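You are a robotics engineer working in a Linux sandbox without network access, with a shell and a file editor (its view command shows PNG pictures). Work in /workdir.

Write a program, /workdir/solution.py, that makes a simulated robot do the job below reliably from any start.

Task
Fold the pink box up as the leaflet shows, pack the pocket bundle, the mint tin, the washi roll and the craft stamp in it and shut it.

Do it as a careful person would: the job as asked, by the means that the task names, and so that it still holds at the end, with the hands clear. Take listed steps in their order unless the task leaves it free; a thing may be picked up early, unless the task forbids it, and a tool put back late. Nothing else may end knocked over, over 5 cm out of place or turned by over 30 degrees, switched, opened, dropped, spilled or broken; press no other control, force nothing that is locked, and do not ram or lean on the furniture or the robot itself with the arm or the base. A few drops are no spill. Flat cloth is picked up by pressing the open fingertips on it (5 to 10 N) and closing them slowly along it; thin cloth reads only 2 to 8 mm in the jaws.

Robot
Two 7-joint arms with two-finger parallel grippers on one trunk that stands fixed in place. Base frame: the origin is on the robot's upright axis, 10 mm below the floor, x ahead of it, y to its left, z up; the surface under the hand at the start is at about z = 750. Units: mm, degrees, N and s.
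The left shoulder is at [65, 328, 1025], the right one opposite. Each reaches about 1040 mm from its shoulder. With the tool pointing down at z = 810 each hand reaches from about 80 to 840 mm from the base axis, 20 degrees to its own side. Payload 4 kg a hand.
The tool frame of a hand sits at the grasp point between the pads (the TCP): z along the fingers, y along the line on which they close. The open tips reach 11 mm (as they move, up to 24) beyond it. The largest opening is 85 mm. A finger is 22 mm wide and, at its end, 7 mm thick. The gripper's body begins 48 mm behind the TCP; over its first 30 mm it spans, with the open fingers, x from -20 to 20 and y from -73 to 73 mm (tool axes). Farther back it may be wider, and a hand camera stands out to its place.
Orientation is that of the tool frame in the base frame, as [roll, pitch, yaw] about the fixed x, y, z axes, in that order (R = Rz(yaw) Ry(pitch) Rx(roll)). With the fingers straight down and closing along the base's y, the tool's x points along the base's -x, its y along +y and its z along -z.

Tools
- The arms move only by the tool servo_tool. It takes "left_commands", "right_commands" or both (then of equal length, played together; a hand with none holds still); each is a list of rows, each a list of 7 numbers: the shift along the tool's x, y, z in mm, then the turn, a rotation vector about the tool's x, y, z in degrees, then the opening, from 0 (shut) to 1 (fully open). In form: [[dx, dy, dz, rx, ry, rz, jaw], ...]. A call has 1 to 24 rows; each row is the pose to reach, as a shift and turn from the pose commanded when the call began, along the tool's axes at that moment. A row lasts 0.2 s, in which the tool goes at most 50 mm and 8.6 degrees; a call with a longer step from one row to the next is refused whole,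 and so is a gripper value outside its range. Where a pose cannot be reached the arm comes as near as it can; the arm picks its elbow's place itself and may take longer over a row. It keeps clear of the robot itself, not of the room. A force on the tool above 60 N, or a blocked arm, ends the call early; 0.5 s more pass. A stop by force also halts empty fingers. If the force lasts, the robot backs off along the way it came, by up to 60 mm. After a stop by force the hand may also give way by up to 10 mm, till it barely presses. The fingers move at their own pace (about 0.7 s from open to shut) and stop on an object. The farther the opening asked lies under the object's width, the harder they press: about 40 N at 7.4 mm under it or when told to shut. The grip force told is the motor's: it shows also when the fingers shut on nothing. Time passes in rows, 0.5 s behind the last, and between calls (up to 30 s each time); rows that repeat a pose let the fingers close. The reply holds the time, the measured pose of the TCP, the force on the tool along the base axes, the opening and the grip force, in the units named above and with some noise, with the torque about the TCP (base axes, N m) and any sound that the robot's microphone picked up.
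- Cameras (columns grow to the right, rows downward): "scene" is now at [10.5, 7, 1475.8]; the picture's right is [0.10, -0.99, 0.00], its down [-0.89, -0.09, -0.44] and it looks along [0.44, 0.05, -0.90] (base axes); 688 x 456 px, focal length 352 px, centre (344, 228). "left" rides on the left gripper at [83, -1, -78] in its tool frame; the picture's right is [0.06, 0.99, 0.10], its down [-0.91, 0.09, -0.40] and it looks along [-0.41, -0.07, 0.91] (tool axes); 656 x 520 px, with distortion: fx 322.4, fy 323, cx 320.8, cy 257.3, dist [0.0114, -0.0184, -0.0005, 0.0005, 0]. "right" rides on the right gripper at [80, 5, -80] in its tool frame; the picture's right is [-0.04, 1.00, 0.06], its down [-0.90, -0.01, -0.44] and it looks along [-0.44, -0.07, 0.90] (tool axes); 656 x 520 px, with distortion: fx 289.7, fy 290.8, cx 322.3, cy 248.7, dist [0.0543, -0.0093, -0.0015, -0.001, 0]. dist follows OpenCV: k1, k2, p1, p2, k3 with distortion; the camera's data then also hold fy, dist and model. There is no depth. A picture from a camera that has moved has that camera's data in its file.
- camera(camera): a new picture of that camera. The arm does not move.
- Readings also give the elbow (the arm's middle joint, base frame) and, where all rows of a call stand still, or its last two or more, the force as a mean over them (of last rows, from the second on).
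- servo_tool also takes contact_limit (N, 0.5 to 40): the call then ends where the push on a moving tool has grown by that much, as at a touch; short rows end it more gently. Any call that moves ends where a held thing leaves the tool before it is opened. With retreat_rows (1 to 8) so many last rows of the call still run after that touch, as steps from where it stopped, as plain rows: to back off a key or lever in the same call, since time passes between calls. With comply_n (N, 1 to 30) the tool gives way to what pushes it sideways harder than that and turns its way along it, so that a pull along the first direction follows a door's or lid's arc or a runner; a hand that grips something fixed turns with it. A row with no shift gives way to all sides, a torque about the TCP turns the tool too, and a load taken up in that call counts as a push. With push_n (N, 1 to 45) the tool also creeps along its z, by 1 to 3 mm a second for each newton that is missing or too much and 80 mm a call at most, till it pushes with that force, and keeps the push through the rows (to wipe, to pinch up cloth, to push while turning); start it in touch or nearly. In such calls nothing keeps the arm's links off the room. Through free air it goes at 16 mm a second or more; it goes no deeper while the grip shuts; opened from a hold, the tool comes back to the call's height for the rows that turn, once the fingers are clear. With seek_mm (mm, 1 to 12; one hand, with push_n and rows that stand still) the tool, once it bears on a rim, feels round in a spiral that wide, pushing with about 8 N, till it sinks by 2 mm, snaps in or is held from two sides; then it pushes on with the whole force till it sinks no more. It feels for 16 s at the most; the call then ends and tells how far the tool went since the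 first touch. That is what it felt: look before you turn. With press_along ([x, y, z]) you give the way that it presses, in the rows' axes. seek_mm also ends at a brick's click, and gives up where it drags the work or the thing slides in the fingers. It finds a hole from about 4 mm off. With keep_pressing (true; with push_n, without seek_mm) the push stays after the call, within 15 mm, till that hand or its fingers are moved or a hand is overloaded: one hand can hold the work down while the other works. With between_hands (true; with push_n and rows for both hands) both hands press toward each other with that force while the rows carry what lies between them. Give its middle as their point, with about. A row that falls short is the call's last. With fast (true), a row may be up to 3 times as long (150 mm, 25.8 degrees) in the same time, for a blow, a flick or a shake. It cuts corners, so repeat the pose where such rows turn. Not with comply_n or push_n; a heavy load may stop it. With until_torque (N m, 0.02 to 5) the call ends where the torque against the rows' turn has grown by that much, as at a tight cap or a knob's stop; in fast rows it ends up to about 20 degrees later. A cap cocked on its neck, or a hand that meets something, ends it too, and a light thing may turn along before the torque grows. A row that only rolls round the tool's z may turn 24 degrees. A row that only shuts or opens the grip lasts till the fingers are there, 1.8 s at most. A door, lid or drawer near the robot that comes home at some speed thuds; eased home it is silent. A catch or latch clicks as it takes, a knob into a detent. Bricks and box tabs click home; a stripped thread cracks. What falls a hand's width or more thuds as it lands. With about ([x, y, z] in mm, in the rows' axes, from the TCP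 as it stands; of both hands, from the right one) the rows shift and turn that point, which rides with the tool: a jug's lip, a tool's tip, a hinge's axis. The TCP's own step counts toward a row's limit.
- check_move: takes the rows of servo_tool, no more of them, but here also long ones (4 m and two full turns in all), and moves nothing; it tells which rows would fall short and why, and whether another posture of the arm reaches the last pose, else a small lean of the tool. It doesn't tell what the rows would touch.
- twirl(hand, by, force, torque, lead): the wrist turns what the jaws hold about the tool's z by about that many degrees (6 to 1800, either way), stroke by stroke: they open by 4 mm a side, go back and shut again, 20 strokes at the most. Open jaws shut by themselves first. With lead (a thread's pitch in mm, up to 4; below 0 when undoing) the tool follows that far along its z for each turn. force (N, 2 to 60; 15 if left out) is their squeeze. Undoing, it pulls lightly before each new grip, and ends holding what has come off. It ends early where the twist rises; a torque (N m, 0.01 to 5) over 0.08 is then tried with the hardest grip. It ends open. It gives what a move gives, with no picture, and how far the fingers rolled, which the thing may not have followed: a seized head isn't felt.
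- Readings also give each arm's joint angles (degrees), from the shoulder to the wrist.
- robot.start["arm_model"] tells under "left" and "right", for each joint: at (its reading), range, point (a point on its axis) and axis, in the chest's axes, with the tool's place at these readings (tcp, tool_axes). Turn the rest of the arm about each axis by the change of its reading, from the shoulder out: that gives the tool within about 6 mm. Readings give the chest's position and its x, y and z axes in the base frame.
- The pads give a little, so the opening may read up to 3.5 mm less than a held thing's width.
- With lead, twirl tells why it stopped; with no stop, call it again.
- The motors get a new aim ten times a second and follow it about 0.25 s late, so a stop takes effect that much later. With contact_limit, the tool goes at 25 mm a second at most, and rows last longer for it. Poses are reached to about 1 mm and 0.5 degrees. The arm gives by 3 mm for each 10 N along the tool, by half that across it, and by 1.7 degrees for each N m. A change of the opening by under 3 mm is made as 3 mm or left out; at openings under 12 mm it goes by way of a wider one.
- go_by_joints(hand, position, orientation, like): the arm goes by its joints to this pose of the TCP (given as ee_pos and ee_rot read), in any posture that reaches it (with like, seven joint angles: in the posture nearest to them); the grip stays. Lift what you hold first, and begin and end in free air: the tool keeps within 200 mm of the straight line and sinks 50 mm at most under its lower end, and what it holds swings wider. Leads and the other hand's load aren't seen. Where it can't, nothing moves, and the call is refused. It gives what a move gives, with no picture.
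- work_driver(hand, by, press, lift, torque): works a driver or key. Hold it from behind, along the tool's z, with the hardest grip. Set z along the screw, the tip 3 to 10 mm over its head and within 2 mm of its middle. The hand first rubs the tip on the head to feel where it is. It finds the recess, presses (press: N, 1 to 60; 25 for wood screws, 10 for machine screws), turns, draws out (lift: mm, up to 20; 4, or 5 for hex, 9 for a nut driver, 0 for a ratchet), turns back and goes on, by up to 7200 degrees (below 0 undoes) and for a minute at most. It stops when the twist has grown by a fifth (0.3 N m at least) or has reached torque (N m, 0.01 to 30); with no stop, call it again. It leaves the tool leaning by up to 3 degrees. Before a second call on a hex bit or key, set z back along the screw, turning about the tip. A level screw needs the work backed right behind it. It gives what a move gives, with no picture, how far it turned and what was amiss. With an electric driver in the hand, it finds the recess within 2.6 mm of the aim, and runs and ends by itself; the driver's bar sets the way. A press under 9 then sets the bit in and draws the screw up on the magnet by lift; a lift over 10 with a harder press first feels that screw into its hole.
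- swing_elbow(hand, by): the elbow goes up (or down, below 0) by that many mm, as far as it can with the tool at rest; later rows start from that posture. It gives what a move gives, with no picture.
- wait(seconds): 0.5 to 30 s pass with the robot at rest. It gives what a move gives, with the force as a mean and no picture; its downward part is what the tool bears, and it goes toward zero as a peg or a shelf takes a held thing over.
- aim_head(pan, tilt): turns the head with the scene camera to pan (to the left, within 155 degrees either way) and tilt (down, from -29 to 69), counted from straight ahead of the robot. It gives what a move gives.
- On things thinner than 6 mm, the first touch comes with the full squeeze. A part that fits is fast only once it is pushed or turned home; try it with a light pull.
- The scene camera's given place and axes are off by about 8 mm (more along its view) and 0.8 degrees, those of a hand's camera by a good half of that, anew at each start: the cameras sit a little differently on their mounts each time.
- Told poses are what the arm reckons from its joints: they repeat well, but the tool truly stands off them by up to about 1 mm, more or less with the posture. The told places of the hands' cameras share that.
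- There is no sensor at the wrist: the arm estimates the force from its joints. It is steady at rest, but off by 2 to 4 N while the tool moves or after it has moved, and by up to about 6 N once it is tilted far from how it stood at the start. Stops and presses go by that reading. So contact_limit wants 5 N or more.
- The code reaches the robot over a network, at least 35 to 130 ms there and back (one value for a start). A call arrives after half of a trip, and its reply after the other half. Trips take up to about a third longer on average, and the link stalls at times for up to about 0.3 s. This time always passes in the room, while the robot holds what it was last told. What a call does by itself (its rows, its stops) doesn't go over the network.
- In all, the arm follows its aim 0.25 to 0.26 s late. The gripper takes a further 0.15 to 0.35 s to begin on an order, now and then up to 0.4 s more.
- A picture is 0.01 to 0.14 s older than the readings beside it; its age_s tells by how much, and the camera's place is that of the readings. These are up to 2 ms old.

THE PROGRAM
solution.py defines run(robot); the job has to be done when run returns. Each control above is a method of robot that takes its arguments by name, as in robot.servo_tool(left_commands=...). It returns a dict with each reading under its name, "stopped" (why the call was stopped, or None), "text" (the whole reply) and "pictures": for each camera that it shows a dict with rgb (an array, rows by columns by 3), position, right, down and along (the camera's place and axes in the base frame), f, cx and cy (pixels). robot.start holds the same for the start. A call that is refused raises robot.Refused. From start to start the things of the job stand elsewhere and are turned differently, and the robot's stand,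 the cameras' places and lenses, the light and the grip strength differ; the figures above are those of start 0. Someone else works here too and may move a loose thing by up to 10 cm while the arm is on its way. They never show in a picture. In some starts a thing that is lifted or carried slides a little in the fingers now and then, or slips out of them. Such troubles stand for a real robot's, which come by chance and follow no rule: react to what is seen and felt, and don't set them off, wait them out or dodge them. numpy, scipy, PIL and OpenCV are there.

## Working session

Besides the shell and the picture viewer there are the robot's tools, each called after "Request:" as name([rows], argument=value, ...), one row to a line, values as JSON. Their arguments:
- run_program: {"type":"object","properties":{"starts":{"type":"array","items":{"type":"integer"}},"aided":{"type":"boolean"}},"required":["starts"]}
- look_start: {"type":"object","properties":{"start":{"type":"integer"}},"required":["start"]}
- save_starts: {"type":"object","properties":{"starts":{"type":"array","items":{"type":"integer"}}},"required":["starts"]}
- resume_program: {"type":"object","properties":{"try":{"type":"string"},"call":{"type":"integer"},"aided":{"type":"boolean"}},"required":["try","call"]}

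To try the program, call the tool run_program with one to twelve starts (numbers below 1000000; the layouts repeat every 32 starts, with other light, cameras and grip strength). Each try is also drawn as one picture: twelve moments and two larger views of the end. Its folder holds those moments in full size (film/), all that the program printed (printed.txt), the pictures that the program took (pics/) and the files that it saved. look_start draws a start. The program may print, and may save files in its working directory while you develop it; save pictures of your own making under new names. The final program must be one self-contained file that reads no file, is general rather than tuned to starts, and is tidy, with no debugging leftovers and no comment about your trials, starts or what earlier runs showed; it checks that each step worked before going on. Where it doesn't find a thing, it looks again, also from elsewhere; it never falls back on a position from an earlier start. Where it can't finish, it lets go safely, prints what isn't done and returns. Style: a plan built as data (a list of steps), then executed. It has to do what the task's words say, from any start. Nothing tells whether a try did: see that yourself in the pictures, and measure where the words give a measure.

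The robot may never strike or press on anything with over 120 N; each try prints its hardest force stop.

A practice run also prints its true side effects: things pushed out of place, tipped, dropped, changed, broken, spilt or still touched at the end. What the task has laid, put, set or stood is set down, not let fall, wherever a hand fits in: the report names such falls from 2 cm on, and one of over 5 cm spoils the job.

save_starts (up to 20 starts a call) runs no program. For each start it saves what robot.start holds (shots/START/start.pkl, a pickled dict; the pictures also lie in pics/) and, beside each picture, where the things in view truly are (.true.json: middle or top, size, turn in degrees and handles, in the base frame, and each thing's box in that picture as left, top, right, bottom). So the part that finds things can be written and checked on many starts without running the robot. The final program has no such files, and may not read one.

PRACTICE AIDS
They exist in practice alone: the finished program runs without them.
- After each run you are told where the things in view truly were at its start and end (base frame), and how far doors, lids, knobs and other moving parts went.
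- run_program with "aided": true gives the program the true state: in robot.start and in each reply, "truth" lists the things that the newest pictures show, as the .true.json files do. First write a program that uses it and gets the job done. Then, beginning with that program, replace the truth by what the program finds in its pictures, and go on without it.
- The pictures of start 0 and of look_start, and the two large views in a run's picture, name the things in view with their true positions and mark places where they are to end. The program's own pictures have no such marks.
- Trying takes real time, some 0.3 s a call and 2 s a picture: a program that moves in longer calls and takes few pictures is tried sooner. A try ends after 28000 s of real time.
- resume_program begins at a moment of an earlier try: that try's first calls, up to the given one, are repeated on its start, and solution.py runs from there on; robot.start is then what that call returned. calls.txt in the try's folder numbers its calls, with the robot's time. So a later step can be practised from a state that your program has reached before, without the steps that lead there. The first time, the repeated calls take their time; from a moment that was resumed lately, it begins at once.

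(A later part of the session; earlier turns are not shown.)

Request:
run_program(starts=[148,149,150,151,152,153,154,155], aided=true)

```text
start 148: the program ran to its end; ended at 1094 s after 537 calls; force stops 0; side effects: swap tape was dropped, not set down; washi roll was let fall 6 cm into its place; picture: runs/072_start148/film.png
truly, at the start (base frame, mm): pink box middle [447.0, -158.0, 732.0], turned -170.0 degrees; pocket bundle middle [391.0, 189.0, 740.0], turned 92.0 degrees; pink box inside top [448.0, -160.0, 733.0], turned -170.0 degrees; mint tin middle [520.0, 134.0, 740.0], turned -40.0 degrees; washi roll middle [393.0, 102.0, 739.0], turned 13.0 degrees; craft stamp middle [511.0, 237.0, 740.0], turned 80.0 degrees; pink box left side middle [552.0, -139.0, 732.0], turned to -0.0 degrees (shut 90.0, open 0.0); pink box left front ear middle [534.0, -38.0, 732.0], turned to -0.0 degrees (shut 90.0, open 0.0); pink box left back ear middle [569.0, -238.0, 732.0], turned to 0.0 degrees (shut 90.0, open 0.0); pink box front wall middle [429.0, -58.0, 732.0], turned to -0.0 degrees (shut 90.0, open 0.0); pink box back wall middle [465.0, -258.0, 732.0], turned to -0.0 degrees (shut 90.0, open 0.0); pink box wall top middle [425.0, -31.0, 732.0], turned to -0.0 degrees (shut 90.0, open 0.0); pink box inner wall middle [420.0, -4.0, 732.0], turned to 0.0 degrees (shut 90.0, open 0.0); pink box right side middle [343.0, -177.0, 732.0], turned to -0.0 degrees (shut 90.0, open 0.0); leaflet middle [813.0, -89.0, 863.0], turned -78.0 degrees; pink box right front ear middle [325.0, -76.0, 732.0], turned to -0.0 degrees (shut 90.0, open 0.0)
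truly, at the end (base frame, mm): pink box middle [452.0, -62.0, 732.0], turned 180.0 degrees; pink box inside top [452.0, -64.0, 733.0], turned 180.0 degrees; pink box wall top middle [453.0, 12.0, 781.0], turned to 90.7 degrees (shut 90.0, open 0.0); pink box front wall middle [453.0, 15.0, 756.0], turned to 89.4 degrees (shut 90.0, open 0.0); pink box lid flap middle [453.0, 3.0, 761.0], turned to 87.2 degrees (shut 90.0, open 0.0); pink box inner wall middle [453.0, 8.0, 756.0], turned to 88.5 degrees (shut 90.0, open 0.0); pink box back wall middle [452.0, -140.0, 756.0], turned to 87.4 degrees (shut 90.0, open 0.0); pink box left back ear middle [506.0, -136.0, 756.0], turned to 89.4 degrees (shut 90.0, open 0.0); pink box lid middle [452.0, -69.0, 781.0], turned to 92.4 degrees (shut 90.0, open 0.0); pink box right lid wing middle [375.0, -65.0, 762.0], turned to 90.0 degrees (shut 90.0, open 0.0); pink box right side middle [370.0, -61.0, 756.0], turned to 89.7 degrees (shut 90.0, open 0.0); pink box left lid wing middle [527.0, -66.0, 762.0], turned to 95.7 degrees (shut 90.0, open 0.0); pink box left side middle [534.0, -63.0, 756.0], turned to 89.7 degrees (shut 90.0, open 0.0); leaflet middle [813.0, -89.0, 863.0], turned -78.0 degrees
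truly, parts that move: pink box left side turns from 90 (shut) to 0 (open) degrees: -0 at the start, -0 to 143 on the way, 89.7 at the end; pink box left front ear turns from 90 (shut) to 0 (open) degrees: -0 at the start, -19.2 to 158.9 on the way, 89.6 at the end; pink box left back ear turns from 90 (shut) to 0 (open) degrees: 0 at the start, -19.2 to 159.2 on the way, 89.4 at the end; pink box front wall turns from 90 (shut) to 0 (open) degrees: -0 at the start, -0.1 to 91.5 on the way, 89.4 at the end; pink box back wall turns from 90 (shut) to 0 (open) degrees: -0 at the start, -0.1 to 90.5 on the way, 87.4 at the end; pink box wall top turns from 90 (shut) to 0 (open) degrees: -0 at the start, -0.1 to 94 on the way, 90.7 at the end; pink box inner wall turns from 90 (shut) to 0 (open) degrees: 0 at the start, 0 to 121.9 on the way, 88.5 at the end; pink box right side turns from 90 (shut) to 0 (open) degrees: -0 at the start, -0 to 145.2 on the way, 89.7 at the end

start 149: the program ran to its end; ended at 1179 s after 571 calls; force stops 0; side effects: none; picture: runs/072_start149/film.png
truly, at the start (base frame, mm): pink box middle [416.0, -172.0, 747.0], turned 177.0 degrees; pocket bundle middle [392.0, 211.0, 755.0], turned 126.0 degrees; pink box inside top [416.0, -174.0, 749.0], turned 177.0 degrees; mint tin middle [368.0, 126.0, 757.0], turned 10.0 degrees; washi roll middle [523.0, 84.0, 755.0], turned 19.0 degrees; craft stamp middle [487.0, 272.0, 756.0], turned 93.0 degrees; pink box left side middle [522.0, -177.0, 747.0], turned to -0.0 degrees (shut 90.0, open 0.0); pink box left front ear middle [527.0, -75.0, 747.0], turned to -0.0 degrees (shut 90.0, open 0.0); pink box left back ear middle [517.0, -278.0, 747.0], turned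 to 0.0 degrees (shut 90.0, open 0.0); pink box front wall middle [421.0, -71.0, 747.0], turned to -0.0 degrees (shut 90.0, open 0.0); pink box back wall middle [411.0, -273.0, 747.0], turned to -0.0 degrees (shut 90.0, open 0.0); pink box wall top middle [423.0, -43.0, 747.0], turned to -0.0 degrees (shut 90.0, open 0.0); leaflet middle [774.0, -195.0, 879.0], turned -104.0 degrees; pink box inner wall middle [424.0, -15.0, 747.0], turned to 0.0 degrees (shut 90.0, open 0.0); pink box right side middle [310.0, -167.0, 747.0], turned to -0.0 degrees (shut 90.0, open 0.0); pink box left lid wing middle [502.0, -377.0, 747.0], turned to 0.0 degrees (shut 90.0, open 0.0)
truly, at the end (base frame, mm): pink box middle [403.0, -81.0, 747.0], turned -178.0 degrees; pink box inside top [403.0, -83.0, 749.0], turned -178.0 degrees; craft stamp middle [420.0, 89.0, 756.0], turned -175.0 degrees; pink box wall top middle [401.0, -8.0, 796.0], turned to 90.8 degrees (shut 90.0, open 0.0); pink box front wall middle [401.0, -5.0, 772.0], turned to 89.4 degrees (shut 90.0, open 0.0); pink box lid flap middle [401.0, -16.0, 777.0], turned to 87.2 degrees (shut 90.0, open 0.0); pink box inner wall middle [401.0, -12.0, 772.0], turned to 88.4 degrees (shut 90.0, open 0.0); pink box back wall middle [406.0, -159.0, 772.0], turned to 87.4 degrees (shut 90.0, open 0.0); pink box left back ear middle [460.0, -153.0, 772.0], turned to 89.5 degrees (shut 90.0, open 0.0); pink box lid middle [403.0, -88.0, 797.0], turned to 92.4 degrees (shut 90.0, open 0.0); pink box right lid wing middle [328.0, -88.0, 778.0], turned to 94.7 degrees (shut 90.0, open 0.0); pink box right side middle [322.0, -84.0, 772.0], turned to 89.7 degrees (shut 90.0, open 0.0); pink box left lid wing middle [481.0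, -83.0, 778.0], turned to 88.8 degrees (shut 90.0, open 0.0); pink box left side middle [485.0, -79.0, 772.0], turned to 89.7 degrees (shut 90.0, open 0.0); leaflet middle [774.0, -195.0, 879.0], turned -104.0 degrees
truly, parts that move: pink box left side turns from 90 (shut) to 0 (open) degrees: -0 at the start, -0 to 144.2 on the way, 89.7 at the end; pink box left front ear turns from 90 (shut) to 0 (open) degrees: -0 at the start, -22.4 to 158.7 on the way, 89.6 at the end; pink box left back ear turns from 90 (shut) to 0 (open) degrees: 0 at the start, -22.4 to 157.7 on the way, 89.5 at the end; pink box front wall turns from 90 (shut) to 0 (open) degrees: -0 at the start, -0.1 to 91.6 on the way, 89.4 at the end; pink box back wall turns from 90 (shut) to 0 (open) degrees: -0 at the start, -0.1 to 90.5 on the way, 87.4 at the end; pink box wall top turns from 90 (shut) to 0 (open) degrees: -0 at the start, -0.1 to 94 on the way, 90.8 at the end; pink box inner wall turns from 90 (shut) to 0 (open) degrees: 0 at the start, 0 to 122.5 on the way, 88.4 at the end; pink box right side turns from 90 (shut) to 0 (open) degrees: -0 at the start, -0 to 142.7 on the way, 89.7 at the end

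start 150: the program ran to its end; ended at 926 s after 478 calls; force stops 0; side effects: craft stamp was let fall 3 cm into its place; picture: runs/072_start150/film.png
truly, at the start (base frame, mm): pink box middle [467.0, -257.0, 738.0], turned -160.0 degrees; pocket bundle middle [568.0, 218.0, 746.0], turned 97.0 degrees; pink box inside top [467.0, -259.0, 739.0], turned -160.0 degrees; mint tin middle [567.0, 91.0, 746.0], turned 19.0 degrees; washi roll middle [458.0, 91.0, 745.0], turned -10.0 degrees; craft stamp middle [505.0, 218.0, 746.0], turned 68.0 degrees; pink box left side middle [566.0, -220.0, 738.0], turned to -0.0 degrees (shut 90.0, open 0.0); pink box left front ear middle [530.0, -124.0, 738.0], turned to -0.0 degrees (shut 90.0, open 0.0); pink box front wall middle [431.0, -162.0, 738.0], turned to -0.0 degrees (shut 90.0, open 0.0); pink box wall top middle [421.0, -136.0, 738.0], turned to -0.0 degrees (shut 90.0, open 0.0); pink box inner wall middle [412.0, -111.0, 738.0], turned to 0.0 degrees (shut 90.0, open 0.0); pink box left back ear middle [601.0, -315.0, 738.0], turned to 0.0 degrees (shut 90.0, open 0.0); pink box back wall middle [502.0, -352.0, 738.0], turned to -0.0 degrees (shut 90.0, open 0.0); pink box right side middle [367.0, -295.0, 738.0], turned to -0.0 degrees (shut 90.0, open 0.0); pink box right front ear middle [331.0, -199.0, 738.0], turned to -0.0 degrees (shut 90.0, open 0.0); pink box right back ear middle [403.0, -389.0, 738.0], turned to 0.0 degrees (shut 90.0, open 0.0)
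truly, at the end (base frame, mm): pink box middle [442.0, -69.0, 738.0], turned 173.0 degrees; pink box inside top [442.0, -71.0, 739.0], turned 173.0 degrees; pink box wall top middle [450.0, 4.0, 787.0], turned to 91.1 degrees (shut 90.0, open 0.0); pink box front wall middle [450.0, 7.0, 762.0], turned to 89.4 degrees (shut 90.0, open 0.0); pink box back wall middle [433.0, -147.0, 762.0], turned to 87.5 degrees (shut 90.0, open 0.0); pink box inner wall middle [450.0, 0.0, 762.0], turned to 88.0 degrees (shut 90.0, open 0.0); pink box lid flap middle [449.0, -5.0, 764.0], turned to 86.2 degrees (shut 90.0, open 0.0); pink box lid middle [441.0, -76.0, 785.0], turned to 93.5 degrees (shut 90.0, open 0.0); pink box right lid wing middle [366.0, -65.0, 767.0], turned to 94.4 degrees (shut 90.0, open 0.0); pink box right side middle [361.0, -60.0, 762.0], turned to 89.7 degrees (shut 90.0, open 0.0); pink box left side middle [523.0, -79.0, 762.0], turned to 89.7 degrees (shut 90.0, open 0.0)
truly, parts that move: pink box left side turns from 90 (shut) to 0 (open) degrees: -0 at the start, -0 to 143.4 on the way, 89.7 at the end; pink box left front ear turns from 90 (shut) to 0 (open) degrees: -0 at the start, -20.3 to 155.8 on the way, 89.6 at the end; pink box front wall turns from 90 (shut) to 0 (open) degrees: -0 at the start, -0.1 to 93.2 on the way, 89.4 at the end; pink box wall top turns from 90 (shut) to 0 (open) degrees: -0 at the start, -0.1 to 93.9 on the way, 91.1 at the end; pink box inner wall turns from 90 (shut) to 0 (open) degrees: 0 at the start, 0 to 122.3 on the way, 88 at the end; pink box left back ear turns from 90 (shut) to 0 (open) degrees: 0 at the start, -20.3 to 159.6 on the way, 89.5 at the end; pink box back wall turns from 90 (shut)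 to 0 (open) degrees: -0 at the start, -0.1 to 90.6 on the way, 87.5 at the end; pink box right side turns from 90 (shut) to 0 (open) degrees: -0 at the start, -0 to 143.6 on the way, 89.7 at the end

start 151: the program ran to its end; ended at 955 s after 493 calls; force stops 0; side effects: none; picture: runs/072_start151/film.png
truly, at the start (base frame, mm): pink box middle [499.0, -379.0, 743.0], turned -162.0 degrees; pocket bundle middle [468.0, 99.0, 751.0], turned 156.0 degrees; pink box inside top [499.0, -380.0, 745.0], turned -162.0 degrees; mint tin middle [560.0, 25.0, 751.0], turned 3.0 degrees; washi roll middle [503.0, 164.0, 751.0], turned 44.0 degrees; craft stamp middle [393.0, 9.0, 752.0], turned 122.0 degrees; pink box back wall middle [529.0, -475.0, 743.0], turned to -0.0 degrees (shut 90.0, open 0.0); pink box right side middle [398.0, -411.0, 743.0], turned to -0.0 degrees (shut 90.0, open 0.0); pink box right back ear middle [428.0, -507.0, 743.0], turned to 0.0 degrees (shut 90.0, open 0.0); pink box left side middle [600.0, -347.0, 743.0], turned to -0.0 degrees (shut 90.0, open 0.0); pink box left back ear middle [630.0, -443.0, 743.0], turned to 0.0 degrees (shut 90.0, open 0.0); pink box lid middle [558.0, -567.0, 743.0], turned to 0.0 degrees (shut 90.0, open 0.0); pink box front wall middle [468.0, -282.0, 743.0], turned to -0.0 degrees (shut 90.0, open 0.0); pink box right lid wing middle [468.0, -599.0, 743.0], turned to 0.0 degrees (shut 90.0, open 0.0); pink box wall top middle [460.0, -256.0, 743.0], turned to -0.0 degrees (shut 90.0, open 0.0); pink box left lid wing middle [651.0, -541.0, 743.0], turned to 0.0 degrees (shut 90.0, open 0.0)
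truly, at the end (base frame, mm): pink box middle [450.0, -131.0, 743.0], turned 179.0 degrees; pink box inside top [450.0, -133.0, 745.0], turned 179.0 degrees; craft stamp middle [393.0, 9.0, 752.0], turned 122.0 degrees; pink box wall top middle [451.0, -58.0, 792.0], turned to 91.1 degrees (shut 90.0, open 0.0); pink box front wall middle [451.0, -54.0, 768.0], turned to 89.4 degrees (shut 90.0, open 0.0); pink box lid flap middle [451.0, -66.0, 773.0], turned to 87.3 degrees (shut 90.0, open 0.0); pink box back wall middle [449.0, -209.0, 768.0], turned to 87.4 degrees (shut 90.0, open 0.0); pink box left back ear middle [503.0, -205.0, 768.0], turned to 89.4 degrees (shut 90.0, open 0.0); pink box lid middle [450.0, -138.0, 792.0], turned to 92.3 degrees (shut 90.0, open 0.0); pink box right lid wing middle [373.0, -134.0, 774.0], turned to 89.8 degrees (shut 90.0, open 0.0); pink box right side middle [368.0, -130.0, 768.0], turned to 89.7 degrees (shut 90.0, open 0.0); pink box left lid wing middle [525.0, -136.0, 774.0], turned to 96.6 degrees (shut 90.0, open 0.0); pink box left side middle [531.0, -132.0, 768.0], turned to 89.7 degrees (shut 90.0, open 0.0); leaflet middle [821.0, -221.0, 874.0], turned -105.0 degrees
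truly, parts that move: pink box back wall turns from 90 (shut) to 0 (open) degrees: -0 at the start, -0.1 to 90.6 on the way, 87.4 at the end; pink box right side turns from 90 (shut) to 0 (open) degrees: -0 at the start, -0 to 144.5 on the way, 89.7 at the end; pink box right back ear turns from 90 (shut) to 0 (open) degrees: 0 at the start, -23.3 to 159.7 on the way, 89.9 at the end; pink box left side turns from 90 (shut) to 0 (open) degrees: -0 at the start, -0 to 144 on the way, 89.7 at the end; pink box left back ear turns from 90 (shut) to 0 (open) degrees: 0 at the start, -21.9 to 159.8 on the way, 89.4 at the end; pink box lid turns from 90 (shut) to 0 (open) degrees: 0 at the start, -0.9 to 92.5 on the way, 92.3 at the end; pink box front wall turns from 90 (shut) to 0 (open) degrees: -0 at the start, -0.1 to 93.4 on the way, 89.4 at the end; pink box right lid wing turns from 90 (shut) to 0 (open) degrees: 0 at the start, 0 to 163.1 on the way, 89.8 at the end

start 152: the program ran to its end; ended at 1104 s after 519 calls; force stops 0; side effects: swap stamp was dropped, not set down; washi roll was let fall 4 cm into its place; craft stamp was let fall 6 cm into its place; picture: runs/072_start152/film.png
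truly, at the start (base frame, mm): pink box middle [439.0, -307.0, 751.0], turned -175.0 degrees; pocket bundle middle [384.0, 89.0, 759.0], turned -67.0 degrees; pink box inside top [439.0, -308.0, 752.0], turned -175.0 degrees; mint tin middle [469.0, 164.0, 760.0], turned -9.0 degrees; washi roll middle [383.0, 189.0, 758.0], turned 40.0 degrees; craft stamp middle [498.0, 66.0, 759.0], turned -135.0 degrees; pink box left front ear middle [535.0, -195.0, 751.0], turned to -0.0 degrees (shut 90.0, open 0.0); pink box front wall middle [430.0, -206.0, 751.0], turned to -0.0 degrees (shut 90.0, open 0.0); pink box wall top middle [427.0, -178.0, 751.0], turned to -0.0 degrees (shut 90.0, open 0.0); pink box inner wall middle [425.0, -151.0, 751.0], turned to 0.0 degrees (shut 90.0, open 0.0); pink box left side middle [544.0, -298.0, 751.0], turned to -0.0 degrees (shut 90.0, open 0.0); leaflet middle [749.0, -312.0, 882.0], turned -99.0 degrees; pink box right front ear middle [324.0, -214.0, 751.0], turned to -0.0 degrees (shut 90.0, open 0.0); pink box left back ear middle [553.0, -398.0, 751.0], turned to 0.0 degrees (shut 90.0, open 0.0); pink box right side middle [333.0, -316.0, 751.0], turned to -0.0 degrees (shut 90.0, open 0.0); pink box back wall middle [447.0, -408.0, 751.0], turned to -0.0 degrees (shut 90.0, open 0.0)
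truly, at the end (base frame, mm): pink box middle [406.0, -110.0, 751.0], turned -177.0 degrees; pink box wall top middle [402.0, -37.0, 800.0], turned to 90.7 degrees (shut 90.0, open 0.0); pink box front wall middle [402.0, -34.0, 776.0], turned to 89.4 degrees (shut 90.0, open 0.0); pink box back wall middle [410.0, -188.0, 776.0], turned to 87.5 degrees (shut 90.0, open 0.0); pink box inner wall middle [402.0, -41.0, 776.0], turned to 88.5 degrees (shut 90.0, open 0.0); pink box lid flap middle [403.0, -45.0, 779.0], turned to 86.6 degrees (shut 90.0, open 0.0); pink box left back ear middle [464.0, -181.0, 776.0], turned to 89.7 degrees (shut 90.0, open 0.0); pink box lid middle [406.0, -118.0, 799.0], turned to 93.0 degrees (shut 90.0, open 0.0); pink box right lid wing middle [332.0, -118.0, 781.0], turned to 96.7 degrees (shut 90.0, open 0.0); pink box right side middle [325.0, -115.0, 776.0], turned to 89.7 degrees (shut 90.0, open 0.0); pink box left lid wing middle [483.0, -111.0, 781.0], turned to 89.5 degrees (shut 90.0, open 0.0); pink box left side middle [488.0, -106.0, 776.0], turned to 89.7 degrees (shut 90.0, open 0.0); leaflet middle [749.0, -312.0, 882.0], turned -99.0 degrees
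truly, parts that move: pink box left front ear turns from 90 (shut) to 0 (open) degrees: -0 at the start, -22.2 to 157.9 on the way, 89.6 at the end; pink box front wall turns from 90 (shut) to 0 (open) degrees: -0 at the start, -0.1 to 93.2 on the way, 89.4 at the end; pink box wall top turns from 90 (shut) to 0 (open) degrees: -0 at the start, -0.1 to 93.9 on the way, 90.7 at the end; pink box inner wall turns from 90 (shut) to 0 (open) degrees: 0 at the start, 0 to 123.1 on the way, 88.5 at the end; pink box left side turns from 90 (shut) to 0 (open) degrees: -0 at the start, -0 to 144.1 on the way, 89.7 at the end; pink box right front ear turns from 90 (shut) to 0 (open) degrees: -0 at the start, -22.3 to 159.5 on the way, 90 at the end; pink box left back ear turns from 90 (shut) to 0 (open) degrees: 0 at the start, -22.1 to 157.7 on the way, 89.7 at the end; pink box right side turns from 90 (shut) to 0 (open) degrees: -0 at the start, -0 to 144.1 on the way, 89.7 at the end

start 153: the program ran to its end; ended at 1047 s after 526 calls; force stops 0; side effects: washi roll was let fall 4 cm into its place; picture: runs/072_start153/film.png
truly, at the start (base frame, mm): pink box middle [465.0, -213.0, 741.0], turned 145.0 degrees; pocket bundle middle [503.0, 210.0, 750.0], turned -97.0 degrees; pink box inside top [464.0, -214.0, 743.0], turned 145.0 degrees; mint tin middle [419.0, 222.0, 751.0], turned 15.0 degrees; washi roll middle [522.0, 69.0, 749.0], turned -6.0 degrees; craft stamp middle [390.0, 101.0, 750.0], turned 98.0 degrees; pink box front wall middle [523.0, -130.0, 741.0], turned to -0.0 degrees (shut 90.0, open 0.0); pink box left side middle [551.0, -274.0, 741.0], turned to -0.0 degrees (shut 90.0, open 0.0); pink box wall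 top middle [539.0, -107.0, 741.0], turned to -0.0 degrees (shut 90.0, open 0.0); pink box left front ear middle [611.0, -190.0, 741.0], turned to -0.0 degrees (shut 90.0, open 0.0); pink box inner wall middle [555.0, -85.0, 741.0], turned to 0.0 degrees (shut 90.0, open 0.0); pink box back wall middle [406.0, -295.0, 741.0], turned to -0.0 degrees (shut 90.0, open 0.0); pink box right side middle [378.0, -151.0, 741.0], turned to -0.0 degrees (shut 90.0, open 0.0); pink box left back ear middle [493.0, -356.0, 741.0], turned to 0.0 degrees (shut 90.0, open 0.0); pink box right front ear middle [438.0, -68.0, 741.0], turned to -0.0 degrees (shut 90.0, open 0.0); leaflet middle [747.0, -313.0, 873.0], turned -105.0 degrees
truly, at the end (base frame, mm): pink box wall top middle [446.0, -9.0, 791.0], turned to 90.5 degrees (shut 90.0, open 0.0); pink box front wall middle [447.0, -6.0, 766.0], turned to 89.4 degrees (shut 90.0, open 0.0); pink box lid flap middle [445.0, -17.0, 770.0], turned to 86.9 degrees (shut 90.0, open 0.0); pink box inner wall middle [446.0, -13.0, 766.0], turned to 88.7 degrees (shut 90.0, open 0.0); pink box back wall middle [430.0, -159.0, 766.0], turned to 87.5 degrees (shut 90.0, open 0.0); pink box left back ear middle [485.0, -161.0, 766.0], turned to 89.5 degrees (shut 90.0, open 0.0); pink box lid middle [438.0, -89.0, 790.0], turned to 92.8 degrees (shut 90.0, open 0.0); pink box right lid wing middle [364.0, -78.0, 772.0], turned to 96.7 degrees (shut 90.0, open 0.0); pink box right side middle [357.0, -73.0, 766.0], turned to 89.7 degrees (shut 90.0, open 0.0); pink box left lid wing middle [515.0, -94.0, 771.0], turned to 89.6 degrees (shut 90.0, open 0.0); pink box left side middle [520.0, -91.0, 766.0], turned to 89.7 degrees (shut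 90.0, open 0.0); leaflet middle [747.0, -313.0, 873.0], turned -105.0 degrees
truly, parts that move: pink box front wall turns from 90 (shut) to 0 (open) degrees: -0 at the start, -0.1 to 92.2 on the way, 89.4 at the end; pink box left side turns from 90 (shut) to 0 (open) degrees: -0 at the start, -0 to 143.4 on the way, 89.7 at the end; pink box wall top turns from 90 (shut) to 0 (open) degrees: -0 at the start, -0.1 to 94 on the way, 90.5 at the end; pink box left front ear turns from 90 (shut) to 0 (open) degrees: -0 at the start, -20.2 to 157.3 on the way, 89.6 at the end; pink box inner wall turns from 90 (shut) to 0 (open) degrees: 0 at the start, 0 to 122.9 on the way, 88.7 at the end; pink box back wall turns from 90 (shut) to 0 (open) degrees: -0 at the start, -0.1 to 90.5 on the way, 87.5 at the end; pink box right side turns from 90 (shut) to 0 (open) degrees: -0 at the start, -0 to 144 on the way, 89.7 at the end; pink box left back ear turns from 90 (shut) to 0 (open) degrees: 0 at the start, -20.2 to 160.2 on the way, 89.5 at the end

start 154: the program ran to its end; ended at 915 s after 447 calls; force stops 0; side effects: swap bundle was dropped, not set down; pocket bundle was let fall 7 cm into its place; washi roll was let fall 5 cm into its place; picture: runs/072_start154/film.png
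truly, at the start (base frame, mm): pink box middle [468.0, -2.0, 750.0], turned -162.0 degrees; pocket bundle middle [533.0, 327.0, 758.0], turned -67.0 degrees; pink box inside top [468.0, -3.0, 752.0], turned -162.0 degrees; mint tin middle [485.0, 252.0, 759.0], turned 30.0 degrees; washi roll middle [436.0, 322.0, 758.0], turned -16.0 degrees; craft stamp middle [429.0, 230.0, 759.0], turned 91.0 degrees; pink box back wall middle [499.0, -98.0, 750.0], turned to -0.0 degrees (shut 90.0, open 0.0); pink box right back ear middle [398.0, -130.0, 750.0], turned to 0.0 degrees (shut 90.0, open 0.0); pink box right side middle [367.0, -34.0, 750.0], turned to -0.0 degrees (shut 90.0, open 0.0); pink box lid middle [528.0, -189.0, 750.0], turned to 0.0 degrees (shut 90.0, open 0.0); pink box left back ear middle [600.0, -65.0, 750.0], turned to 0.0 degrees (shut 90.0, open 0.0); pink box right lid wing middle [438.0, -222.0, 750.0], turned to 0.0 degrees (shut 90.0, open 0.0); pink box left side middle [569.0, 31.0, 750.0], turned to -0.0 degrees (shut 90.0, open 0.0); pink box front wall middle [437.0, 95.0, 750.0], turned to -0.0 degrees (shut 90.0, open 0.0); pink box left front ear middle [537.0, 128.0, 750.0], turned to -0.0 degrees (shut 90.0, open 0.0); pink box right front ear middle [335.0, 63.0, 750.0], turned to -0.0 degrees (shut 90.0, open 0.0)
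truly, at the end (base frame, mm): pink box middle [446.0, 25.0, 750.0], turned -175.0 degrees; pink box inside top [446.0, 24.0, 752.0], turned -175.0 degrees; craft stamp middle [429.0, 230.0, 759.0], turned 91.0 degrees; pink box wall top middle [439.0, 99.0, 799.0], turned to 90.7 degrees (shut 90.0, open 0.0); pink box front wall middle [439.0, 102.0, 775.0], turned to 89.4 degrees (shut 90.0, open 0.0); pink box lid flap middle [440.0, 90.0, 780.0], turned to 87.2 degrees (shut 90.0, open 0.0); pink box inner wall middle [440.0, 95.0, 775.0], turned to 88.5 degrees (shut 90.0, open 0.0); pink box back wall middle [452.0, -52.0, 775.0], turned to 87.4 degrees (shut 90.0, open 0.0); pink box left back ear middle [506.0, -43.0, 775.0], turned to 89.4 degrees (shut 90.0, open 0.0); pink box lid middle [446.0, 18.0, 800.0], turned to 92.5 degrees (shut 90.0, open 0.0); pink box right lid wing middle [369.0, 15.0, 781.0], turned to 90.0 degrees (shut 90.0, open 0.0); pink box right side middle [364.0, 18.0, 775.0], turned to 89.7 degrees (shut 90.0, open 0.0); pink box left lid wing middle [520.0, 28.0, 781.0], turned to 97.5 degrees (shut 90.0, open 0.0); pink box left side middle [527.0, 33.0, 775.0], turned to 89.7 degrees (shut 90.0, open 0.0); leaflet middle [825.0, 60.0, 882.0], turned -98.0 degrees
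truly, parts that move: pink box back wall turns from 90 (shut) to 0 (open) degrees: -0 at the start, -0.1 to 90.5 on the way, 87.4 at the end; pink box right back ear turns from 90 (shut) to 0 (open) degrees: 0 at the start, -21.9 to 157.8 on the way, 89.5 at the end; pink box right side turns from 90 (shut) to 0 (open) degrees: -0 at the start, -0 to 144 on the way, 89.7 at the end; pink box lid turns from 90 (shut) to 0 (open) degrees: 0 at the start, -0.7 to 92.6 on the way, 92.5 at the end; pink box left back ear turns from 90 (shut) to 0 (open) degrees: 0 at the start, -22.9 to 159.9 on the way, 89.4 at the end; pink box right lid wing turns from 90 (shut) to 0 (open) degrees: 0 at the start, 0 to 164.6 on the way, 90 at the end; pink box left side turns from 90 (shut) to 0 (open) degrees: -0 at the start, -0 to 144.4 on the way, 89.7 at the end; pink box front wall turns from 90 (shut) to 0 (open) degrees: -0 at the start, -0.1 to 92.6 on the way, 89.4 at the end

start 155: the program ran to its end; ended at 988 s after 498 calls; force stops 0; side effects: swap bundle was dropped, not set down; pocket bundle was let fall 7 cm into its place; picture: runs/072_start155/film.png
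truly, at the start (base frame, mm): pink box middle [509.0, -174.0, 745.0], turned -177.0 degrees; pocket bundle middle [471.0, 60.0, 752.0], turned -129.0 degrees; pink box inside top [509.0, -176.0, 746.0], turned -177.0 degrees; mint tin middle [594.0, 47.0, 753.0], turned 1.0 degrees; washi roll middle [515.0, 181.0, 752.0], turned 10.0 degrees; craft stamp middle [573.0, 133.0, 753.0], turned 42.0 degrees; pink box inner wall middle [501.0, -18.0, 745.0], turned to 0.0 degrees (shut 90.0, open 0.0); pink box right side middle [403.0, -180.0, 745.0], turned to -0.0 degrees (shut 90.0, open 0.0); pink box right front ear middle [398.0, -77.0, 745.0], turned to -0.0 degrees (shut 90.0, open 0.0); pink box wall top middle [502.0, -45.0, 745.0], turned to -0.0 degrees (shut 90.0, open 0.0); pink box right back ear middle [408.0, -280.0, 745.0], turned to 0.0 degrees (shut 90.0, open 0.0); pink box front wall middle [504.0, -73.0, 745.0], turned to -0.0 degrees (shut 90.0, open 0.0); pink box back wall middle [514.0, -276.0, 745.0], turned to -0.0 degrees (shut 90.0, open 0.0); pink box left front ear middle [610.0, -67.0, 745.0], turned to -0.0 degrees (shut 90.0, open 0.0); pink box left side middle [615.0, -169.0, 745.0], turned to -0.0 degrees (shut 90.0, open 0.0); pink box right lid wing middle [423.0, -379.0, 745.0], turned to 0.0 degrees (shut 90.0, open 0.0)
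truly, at the end (base frame, mm): pink box middle [445.0, -94.0, 745.0], turned 174.0 degrees; pink box inside top [445.0, -96.0, 746.0], turned 174.0 degrees; pink box wall top middle [453.0, -21.0, 794.0], turned to 90.5 degrees (shut 90.0, open 0.0); pink box front wall middle [453.0, -18.0, 769.0], turned to 89.4 degrees (shut 90.0, open 0.0); pink box lid flap middle [452.0, -30.0, 774.0], turned to 87.2 degrees (shut 90.0, open 0.0); pink box inner wall middle [452.0, -25.0, 769.0], turned to 88.6 degrees (shut 90.0, open 0.0); pink box back wall middle [437.0, -172.0, 769.0], turned to 87.4 degrees (shut 90.0, open 0.0); pink box left back ear middle [491.0, -173.0, 769.0], turned to 89.5 degrees (shut 90.0, open 0.0); pink box lid middle [444.0, -102.0, 794.0], turned to 92.4 degrees (shut 90.0, open 0.0); pink box right lid wing middle [370.0, -90.0, 775.0], turned to 95.2 degrees (shut 90.0, open 0.0); pink box right side middle [364.0, -86.0, 769.0], turned to 89.7 degrees (shut 90.0, open 0.0); pink box left lid wing middle [521.0, -107.0, 775.0], turned to 89.6 degrees (shut 90.0, open 0.0); pink box left side middle [526.0, -103.0, 769.0], turned to 89.6 degrees (shut 90.0, open 0.0); leaflet middle [778.0, -255.0, 876.0], turned -85.0 degrees
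truly, parts that move: pink box inner wall turns from 90 (shut) to 0 (open) degrees: 0 at the start, 0 to 121.9 on the way, 88.6 at the end; pink box right side turns from 90 (shut) to 0 (open) degrees: -0 at the start, -0 to 143.7 on the way, 89.7 at the end; pink box right front ear turns from 90 (shut) to 0 (open) degrees: -0 at the start, -21.3 to 160 on the way, 89.7 at the end; pink box wall top turns from 90 (shut) to 0 (open) degrees: -0 at the start, -0.1 to 93.9 on the way, 90.5 at the end; pink box right back ear turns from 90 (shut) to 0 (open) degrees: 0 at the start, -21.2 to 157.9 on the way, 89.4 at the end; pink box front wall turns from 90 (shut) to 0 (open) degrees: -0 at the start, -0.1 to 92 on the way, 89.4 at the end; pink box back wall turns from 90 (shut) to 0 (open) degrees: -0 at the start, -0.1 to 90.5 on the way, 87.4 at the end; pink box left front ear turns from 90 (shut) to 0 (open) degrees: -0 at the start, -19.5 to 156 on the way, 89.6 at the end
```

```bash
cd /workdir && dev/L -f 72 | grep -v "^12:\|grip cost\|lid print\|NOTE" | cut -c1-110; for s in 151 154; do dev/L 72.$s 22 23 | grep -v '^    \.' | cut -c1-150; done
```

```text
--- 072_start148
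20: TRUE pocket bundle [-67,249,10] yaw 93 tilt 0
20: DROP pocket bundle row 5 at [-43,158,61]
20: 3D #364 bundle s97 [-38,182,22] tilt27/25 e[-0,-0,-1] 14s
20: TRUE pocket bundle [-38,182,23] yaw 95 tilt 25
20: TRUE pocket bundle [118,258,10] yaw 94 tilt 0
20: TRUE pocket bundle [31,18,13] yaw 180 tilt 0
21: TRUE mint tin [64,196,10] yaw -39 tilt 0
21: DROP mint tin row 9 at [5,75,95]
21: 3D #414 tin s86 [19,108,9] tilt0/0 e[-0,-0,-1] 15s
21: TRUE mint tin [19,109,10] yaw -58 tilt 0
21: TRUE mint tin [-35,16,13] yaw -108 tilt 0
22: TRUE washi roll [-64,163,9] yaw 13 tilt 0
22: DROP washi roll row 14 at [27,-38,95]
22: 3D #448 roll s144 [31,-41,12] tilt0/0 e[-0,-0,-1] 20s
22: TRUE washi roll [31,-40,12] yaw 17 tilt 0
23: TRUE craft stamp [53,301,10] yaw 81 tilt 0
23: DROP craft stamp row 17 at [-27,-16,96]
23: 3D #469 stamp s72 [-51,-56,27] tilt90/90 e[0,-1,-1] 9s
23: TRUE craft stamp [-52,-56,28] yaw -91 tilt 90
23: 3D #490 stamp s101 [-2,167,9] tilt0/139 e[-2,7,-17] 11s
23: TRUE craft stamp [-1,160,26] yaw 91 tilt 139
23: 3D #511 stamp s121 [-38,-39,13] tilt0/180 e[1,-1,-1] 11s
23: TRUE craft stamp [-39,-38,13] yaw 90 tilt 180
--- 072_start149
20: TRUE pocket bundle [-8,294,10] yaw 125 tilt 0
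20: DROP pocket bundle row 4 at [-6,226,61]
20: 3D #349 bundle s103 [-1,246,20] tilt28/30 e[-1,0,1] 17s
20: TRUE pocket bundle [0,245,20] yaw 116 tilt 30
20: TRUE pocket bundle [77,240,10] yaw 112 tilt 0
20: TRUE pocket bundle [31,19,13] yaw -178 tilt 0
21: TRUE mint tin [-32,210,12] yaw 8 tilt 0
21: DROP mint tin row 10 at [-28,62,96]
21: 3D #397 tin s96 [-29,73,65] tilt0/0 e[-1,-0,1] 17s
21: TRUE mint tin [-28,73,64] yaw 9 tilt 0
21: TRUE mint tin [-34,17,15] yaw -44 tilt 0
22: TRUE washi roll [120,164,10] yaw 17 tilt 0
22: DROP washi roll row 9 at [62,48,95]
22: 3D #431 roll s69 [70,62,59] tilt0/3 e[-0,1,-3] 23s
22: TRUE washi roll [70,61,62] yaw 14 tilt 3
22: TRUE washi roll [34,-38,13] yaw 14 tilt 0
23: TRUE craft stamp [90,353,11] yaw 91 tilt 0
23: DROP craft stamp row 15 at [8,70,96]
23: 3D #465 stamp none
23: 3D #489 stamp none
23: 3D #499 stamp none
23: 3D #509 stamp s51 [-41,91,14] tilt90/90 e[0,1,-1] 9s
23: TRUE craft stamp [-41,91,15] yaw -7 tilt 90
23: TRUE craft stamp [21,172,11] yaw -180 tilt 0
23: pack craft stamp an arm fell short of its aim
23: TRUE craft stamp [20,172,11] yaw -177 tilt 0
23: pack craft stamp an arm fell short of its aim
23: GAVE UP craft stamp
--- 072_start150
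20: TRUE pocket bundle [86,303,10] yaw 104 tilt 0
20: DROP pocket bundle row 20 at [31,14,95]
20: 3D #361 bundle s180 [30,24,12] tilt0/0 e[0,1,-2] 9s
20: TRUE pocket bundle [30,23,13] yaw 175 tilt 0
21: TRUE mint tin [101,177,10] yaw 26 tilt 0
21: DROP mint tin row 5 at [77,135,95]
21: 3D #382 tin s110 [78,123,10] tilt0/0 e[-0,-0,0] 12s
21: TRUE mint tin [79,123,10] yaw 29 tilt 0
21: TRUE mint tin [-35,17,13] yaw 30 tilt 0
22: TRUE washi roll [-6,164,9] yaw -3 tilt 0
22: DROP washi roll row 9 at [11,49,95]
22: 3D #418 roll s98 [7,119,9] tilt0/180 e[-0,-0,-0] 12s
22: TRUE washi roll [7,119,9] yaw 3 tilt 180
22: TRUE washi roll [31,-38,12] yaw 6 tilt 180
23: TRUE craft stamp [24,296,10] yaw 75 tilt 0
23: DROP craft stamp row 16 at [-23,5,96]
23: 3D #452 stamp s65 [-27,10,35] tilt0/0 e[1,-1,1] 14s
23: TRUE craft stamp [-28,10,33] yaw 86 tilt 0
--- 072_start151
20: TRUE pocket bundle [12,231,10] yaw 156 tilt 0
20: DROP pocket bundle row 7 at [7,135,95]
20: 3D #360 bundle s121 [7,135,9] tilt0/0 e[0,-1,-1] 10s
20: TRUE pocket bundle [7,135,10] yaw 158 tilt 0
20: TRUE pocket bundle [32,20,13] yaw -180 tilt 0
21: TRUE mint tin [105,157,10] yaw 3 tilt 0
21: DROP mint tin row 8 at [39,83,94]
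21: 3D #394 tin s78 [53,102,10] tilt0/0 e[-0,-2,0] 19s
21: TRUE mint tin [53,104,10] yaw 0 tilt 0
21: TRUE mint tin [53,104,10] yaw 0 tilt 0
21: TRUE mint tin [-37,18,13] yaw -31 tilt 0
22: TRUE washi roll [50,297,10] yaw 44 tilt 0
22: DROP washi roll row 15 at [26,11,95]
22: 3D #436 roll s99 [32,39,30] tilt0/0 e[-0,-0,-1] 14s
22: TRUE washi roll [32,39,31] yaw 49 tilt 0
22: TRUE washi roll [30,-38,13] yaw 75 tilt 0
22: pack washi roll an arm fell short of its aim
22: TRUE washi roll [30,-38,13] yaw 75 tilt 0
22: pack washi roll an arm fell short of its aim
22: GAVE UP washi roll
23: TRUE craft stamp [-61,143,11] yaw 122 tilt 0
23: pack craft stamp an arm fell short of its aim
23: TRUE craft stamp [-61,143,11] yaw 122 tilt 0
23: pack craft stamp an arm fell short of its aim
23: TRUE craft stamp [-61,143,11] yaw 122 tilt 0
23: pack craft stamp an arm fell short of its aim
23: GAVE UP craft stamp
--- 072_start152
20: TRUE pocket bundle [-17,202,10] yaw -70 tilt 0
20: DROP pocket bundle row 12 at [17,54,94]
20: 3D #362 bundle s142 [-6,38,26] tilt90/90 e[1,1,-1] 20s
20: TRUE pocket bundle [-7,37,27] yaw -5 tilt 90
20: TRUE pocket bundle [-81,163,28] yaw -180 tilt 126
20: pack pocket bundle an arm fell short of its aim
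20: 3D #394 bundle s106 [-80,182,9] tilt0/126 e[-1,19,-19] 17s
20: TRUE pocket bundle [-81,163,28] yaw -180 tilt 126
20: 3D #415 bundle s225 [31,19,12] tilt0/180 e[-1,0,-1] 11s
20: TRUE pocket bundle [31,19,13] yaw -180 tilt 180
21: TRUE mint tin [75,272,11] yaw -12 tilt 0
21: DROP mint tin row 11 at [14,95,95]
21: 3D #438 tin s105 [24,113,10] tilt0/0 e[-0,-0,-1] 13s
21: TRUE mint tin [24,113,11] yaw -6 tilt 0
21: TRUE mint tin [-36,17,14] yaw -45 tilt 0
22: TRUE washi roll [-12,302,9] yaw 37 tilt 0
22: DROP washi roll row 15 at [15,27,95]
22: 3D #472 roll s87 [18,38,32] tilt0/0 e[0,1,1] 12s
22: TRUE washi roll [18,37,31] yaw 48 tilt 0
23: TRUE craft stamp [97,173,10] yaw -138 tilt 0
23: DROP craft stamp row 13 at [-23,-19,96]
23: 3D #493 stamp s145 [20,-33,12] tilt0/0 e[1,-0,-1] 10s
23: TRUE craft stamp [19,-33,13] yaw -7 tilt 0
--- 072_start153
20: TRUE pocket bundle [27,301,11] yaw -91 tilt 0
20: DROP pocket bundle row 14 at [18,95,95]
20: 3D #370 bundle s88 [9,113,31] tilt53/55 e[0,-1,-0] 19s
20: TRUE pocket bundle [9,113,32] yaw -53 tilt 55
20: TRUE pocket bundle [133,244,11] yaw -50 tilt 0
20: TRUE pocket bundle [30,17,14] yaw 0 tilt 0
21: TRUE mint tin [-54,303,12] yaw 21 tilt 0
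21: DROP mint tin row 12 at [-27,87,95]
21: 3D #422 tin s101 [-24,113,10] tilt0/0 e[0,1,-2] 18s
21: TRUE mint tin [-24,112,12] yaw 25 tilt 0
21: TRUE mint tin [-35,16,15] yaw -14 tilt 0
22: TRUE washi roll [63,162,10] yaw 0 tilt 0
22: DROP washi roll row 11 at [31,-13,95]
22: 3D #458 roll s84 [35,6,33] tilt0/0 e[-0,-0,1] 14s
22: TRUE washi roll [36,6,32] yaw 5 tilt 0
23: TRUE craft stamp [-71,180,11] yaw 104 tilt 0
23: DROP craft stamp row 13 at [-47,69,96]
23: 3D #479 stamp s84 [-54,148,10] tilt0/180 e[0,-0,-1] 7s
23: TRUE craft stamp [-54,149,11] yaw 175 tilt 180
23: 3D #500 stamp s129 [-39,-39,13] tilt0/180 e[0,0,-0] 8s
23: TRUE craft stamp [-40,-39,14] yaw -90 tilt 180
--- 072_start154
20: TRUE pocket bundle [111,295,10] yaw -73 tilt 0
20: DROP pocket bundle row 17 at [37,50,94]
20: 3D #360 bundle s204 [32,19,13] tilt0/180 e[0,-0,-0] 9s
20: TRUE pocket bundle [32,19,13] yaw -2 tilt 180
21: TRUE mint tin [56,225,11] yaw 24 tilt 0
21: DROP mint tin row 10 at [0,75,96]
21: 3D #383 tin s106 [1,143,10] tilt0/180 e[-1,-1,-0] 17s
21: TRUE mint tin [1,144,11] yaw -26 tilt 180
21: TRUE mint tin [-35,18,14] yaw -43 tilt 180
22: TRUE washi roll [15,300,10] yaw -22 tilt 0
22: DROP washi roll row 15 at [21,11,95]
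22: 3D #417 roll s65 [22,33,30] tilt0/0 e[1,-0,-2] 24s
22: TRUE washi roll [22,33,32] yaw -23 tilt 0
23: TRUE craft stamp [-2,209,11] yaw 85 tilt 0
--- 072_start155
20: TRUE pocket bundle [8,157,9] yaw -123 tilt 0
20: DROP pocket bundle row 12 at [31,14,94]
20: 3D #358 bundle s208 [28,30,12] tilt0/0 e[-0,-0,0] 13s
20: TRUE pocket bundle [28,30,12] yaw 182 tilt 0
21: TRUE mint tin [131,157,10] yaw 7 tilt 0
21: DROP mint tin row 5 at [113,135,95]
21: 3D #381 tin s109 [111,139,9] tilt0/0 e[1,-0,-1] 21s
21: TRUE mint tin [110,139,10] yaw 11 tilt 0
21: TRUE mint tin [-36,18,13] yaw 12 tilt 0
22: TRUE washi roll [40,282,9] yaw 16 tilt 0
22: DROP washi roll row 12 at [23,61,95]
22: 3D #417 roll s108 [22,129,9] tilt0/180 e[1,0,-0] 15s
22: TRUE washi roll [22,129,9] yaw -11 tilt 180
22: TRUE washi roll [29,-37,12] yaw -8 tilt 180
23: TRUE craft stamp [102,240,10] yaw 48 tilt 0
23: DROP craft stamp row 10 at [35,92,96]
23: 3D #451 stamp s71 [59,106,14] tilt90/90 e[0,1,-0] 9s
23: TRUE craft stamp [59,105,14] yaw 78 tilt 90
23: 3D #472 stamp s122 [-42,-37,16] tilt90/90 e[1,1,-1] 7s
23: TRUE craft stamp [-43,-39,17] yaw 90 tilt 90
== 22 pack2 washi roll #413 t=780 [455,-133,741]0.5 s0.98 e[1.1,0.4,-0.4,0.5] 
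  thing #415 at [55,286] roll 0.83[0,-0] stamp 0.50[0,16]
TRUE washi roll [50,297,10] yaw 44 tilt 0
  grip cost 0 w48 gap68 pitch0 fits1 [50,296,7] y [1.00,-0.01,0.00]
DROP washi roll row 15 at [26,11,95]
  thing #426 at [27,12] roll 0.61[-1,3] tin 0.77[0,-0] stamp 0.71[0,-1]
  thing #428 at [31,42] roll 0.63[-1,-0] tin 0.79[0,-1] stamp 0.71[2,-2]
3D #436 roll s99 [32,39,30] tilt0/0 e[-0,-0,-1] 14s
TRUE washi roll [32,39,31] yaw 49 tilt 0
  grip cost 23 w47 gap56 pitch16 fits1 [32,39,27] y [0.90,-0.44,0.00]
  look #443 t=854 [455,-133,741]0.3 s0.96 e[0.3,-0.1,-0.4,0.3] 
  #448 NOTE left hand out of reach, approached as far as the arm can: row 3 (row 3: the arm would meet the other arm; short by 31.0 mm and 0.0 degrees
TRUE washi roll [30,-38,13] yaw 75 tilt 0
pack washi roll an arm fell short of its aim
  #450 NOTE left hand out of reach, approached as far as the arm can: row 2 (row 2: the arm would meet the other arm; short by 42.0 mm and 0.0 degrees
  #452 NOTE left hand out of reach, approached as far as the arm can: row 2 (row 2: the arm would meet the other arm; short by 28.0 mm and 0.0 degrees
TRUE washi roll [30,-38,13] yaw 75 tilt 0
pack washi roll an arm fell short of its aim
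  #454 NOTE left hand out of reach, approached as far as the arm can: row 2 (row 2: the arm would meet the other arm; short by 40.0 mm and 0.0 degrees
GAVE UP washi roll
done: pack the washi roll
== 23 pack2 craft stamp #455 t=872 [455,-133,741]0.3 s0.96 e[0.2,-0.1,-0.4,0.3] 
  #456 NOTE left hand out of reach, approached as far as the arm can: row 2 (row 2: the arm would meet the other arm; short by 25.0 mm and 0.0 degrees
TRUE craft stamp [-61,143,11] yaw 122 tilt 0
pack craft stamp an arm fell short of its aim
  #458 NOTE left hand out of reach, approached as far as the arm can: row 2 (row 2: the arm would meet the other arm; short by 37.0 mm and 0.0 degrees
  #460 NOTE left hand out of reach, approached as far as the arm can: row 2 (row 2: the arm would meet the other arm; short by 22.0 mm and 0.0 degrees
TRUE craft stamp [-61,143,11] yaw 122 tilt 0
pack craft stamp an arm fell short of its aim
  #462 NOTE left hand out of reach, approached as far as the arm can: row 2 (row 2: the arm would meet the other arm; short by 37.0 mm and 0.0 degrees
  #464 NOTE left hand out of reach, approached as far as the arm can: row 2 (row 2: the arm would meet the other arm; short by 22.0 mm and 0.0 degrees
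TRUE craft stamp [-61,143,11] yaw 122 tilt 0
pack craft stamp an arm fell short of its aim
  #466 NOTE left hand out of reach, approached as far as the arm can: row 2 (row 2: the arm would meet the other arm; short by 37.0 mm and 0.0 degrees
GAVE UP craft stamp
done: pack the craft stamp
== 22 pack2 washi roll #396 t=774 [452,22,748]5.8 s0.99 e[0.7,0.3,-0.4,-0.2] 
  thing #398 at [15,299] roll 0.82[-1,1] stamp 0.71[1,1]
TRUE washi roll [15,300,10] yaw -22 tilt 0
  grip cost 0 w44 gap64 pitch0 fits1 [14,300,7] y [1.00,0.07,0.00]
DROP washi roll row 15 at [21,11,95]
  thing #409 at [25,13] roll 0.70[-2,1] tin 0.75[-1,0] stamp 0.47[72,-184]
3D #417 roll s65 [22,33,30] tilt0/0 e[1,-0,-2] 24s
TRUE washi roll [22,33,32] yaw -23 tilt 0
done: pack the washi roll
== 23 pack2 craft stamp #417 t=824 [452,22,748]5.8 s0.99 e[0.7,0.3,-0.4,-0.2] 
  thing #419 at [51,19] roll 0.71[-4,0] stamp 0.51[73,-184]
TRUE craft stamp [-2,209,11] yaw 85 tilt 0
done: pack the craft stamp
```

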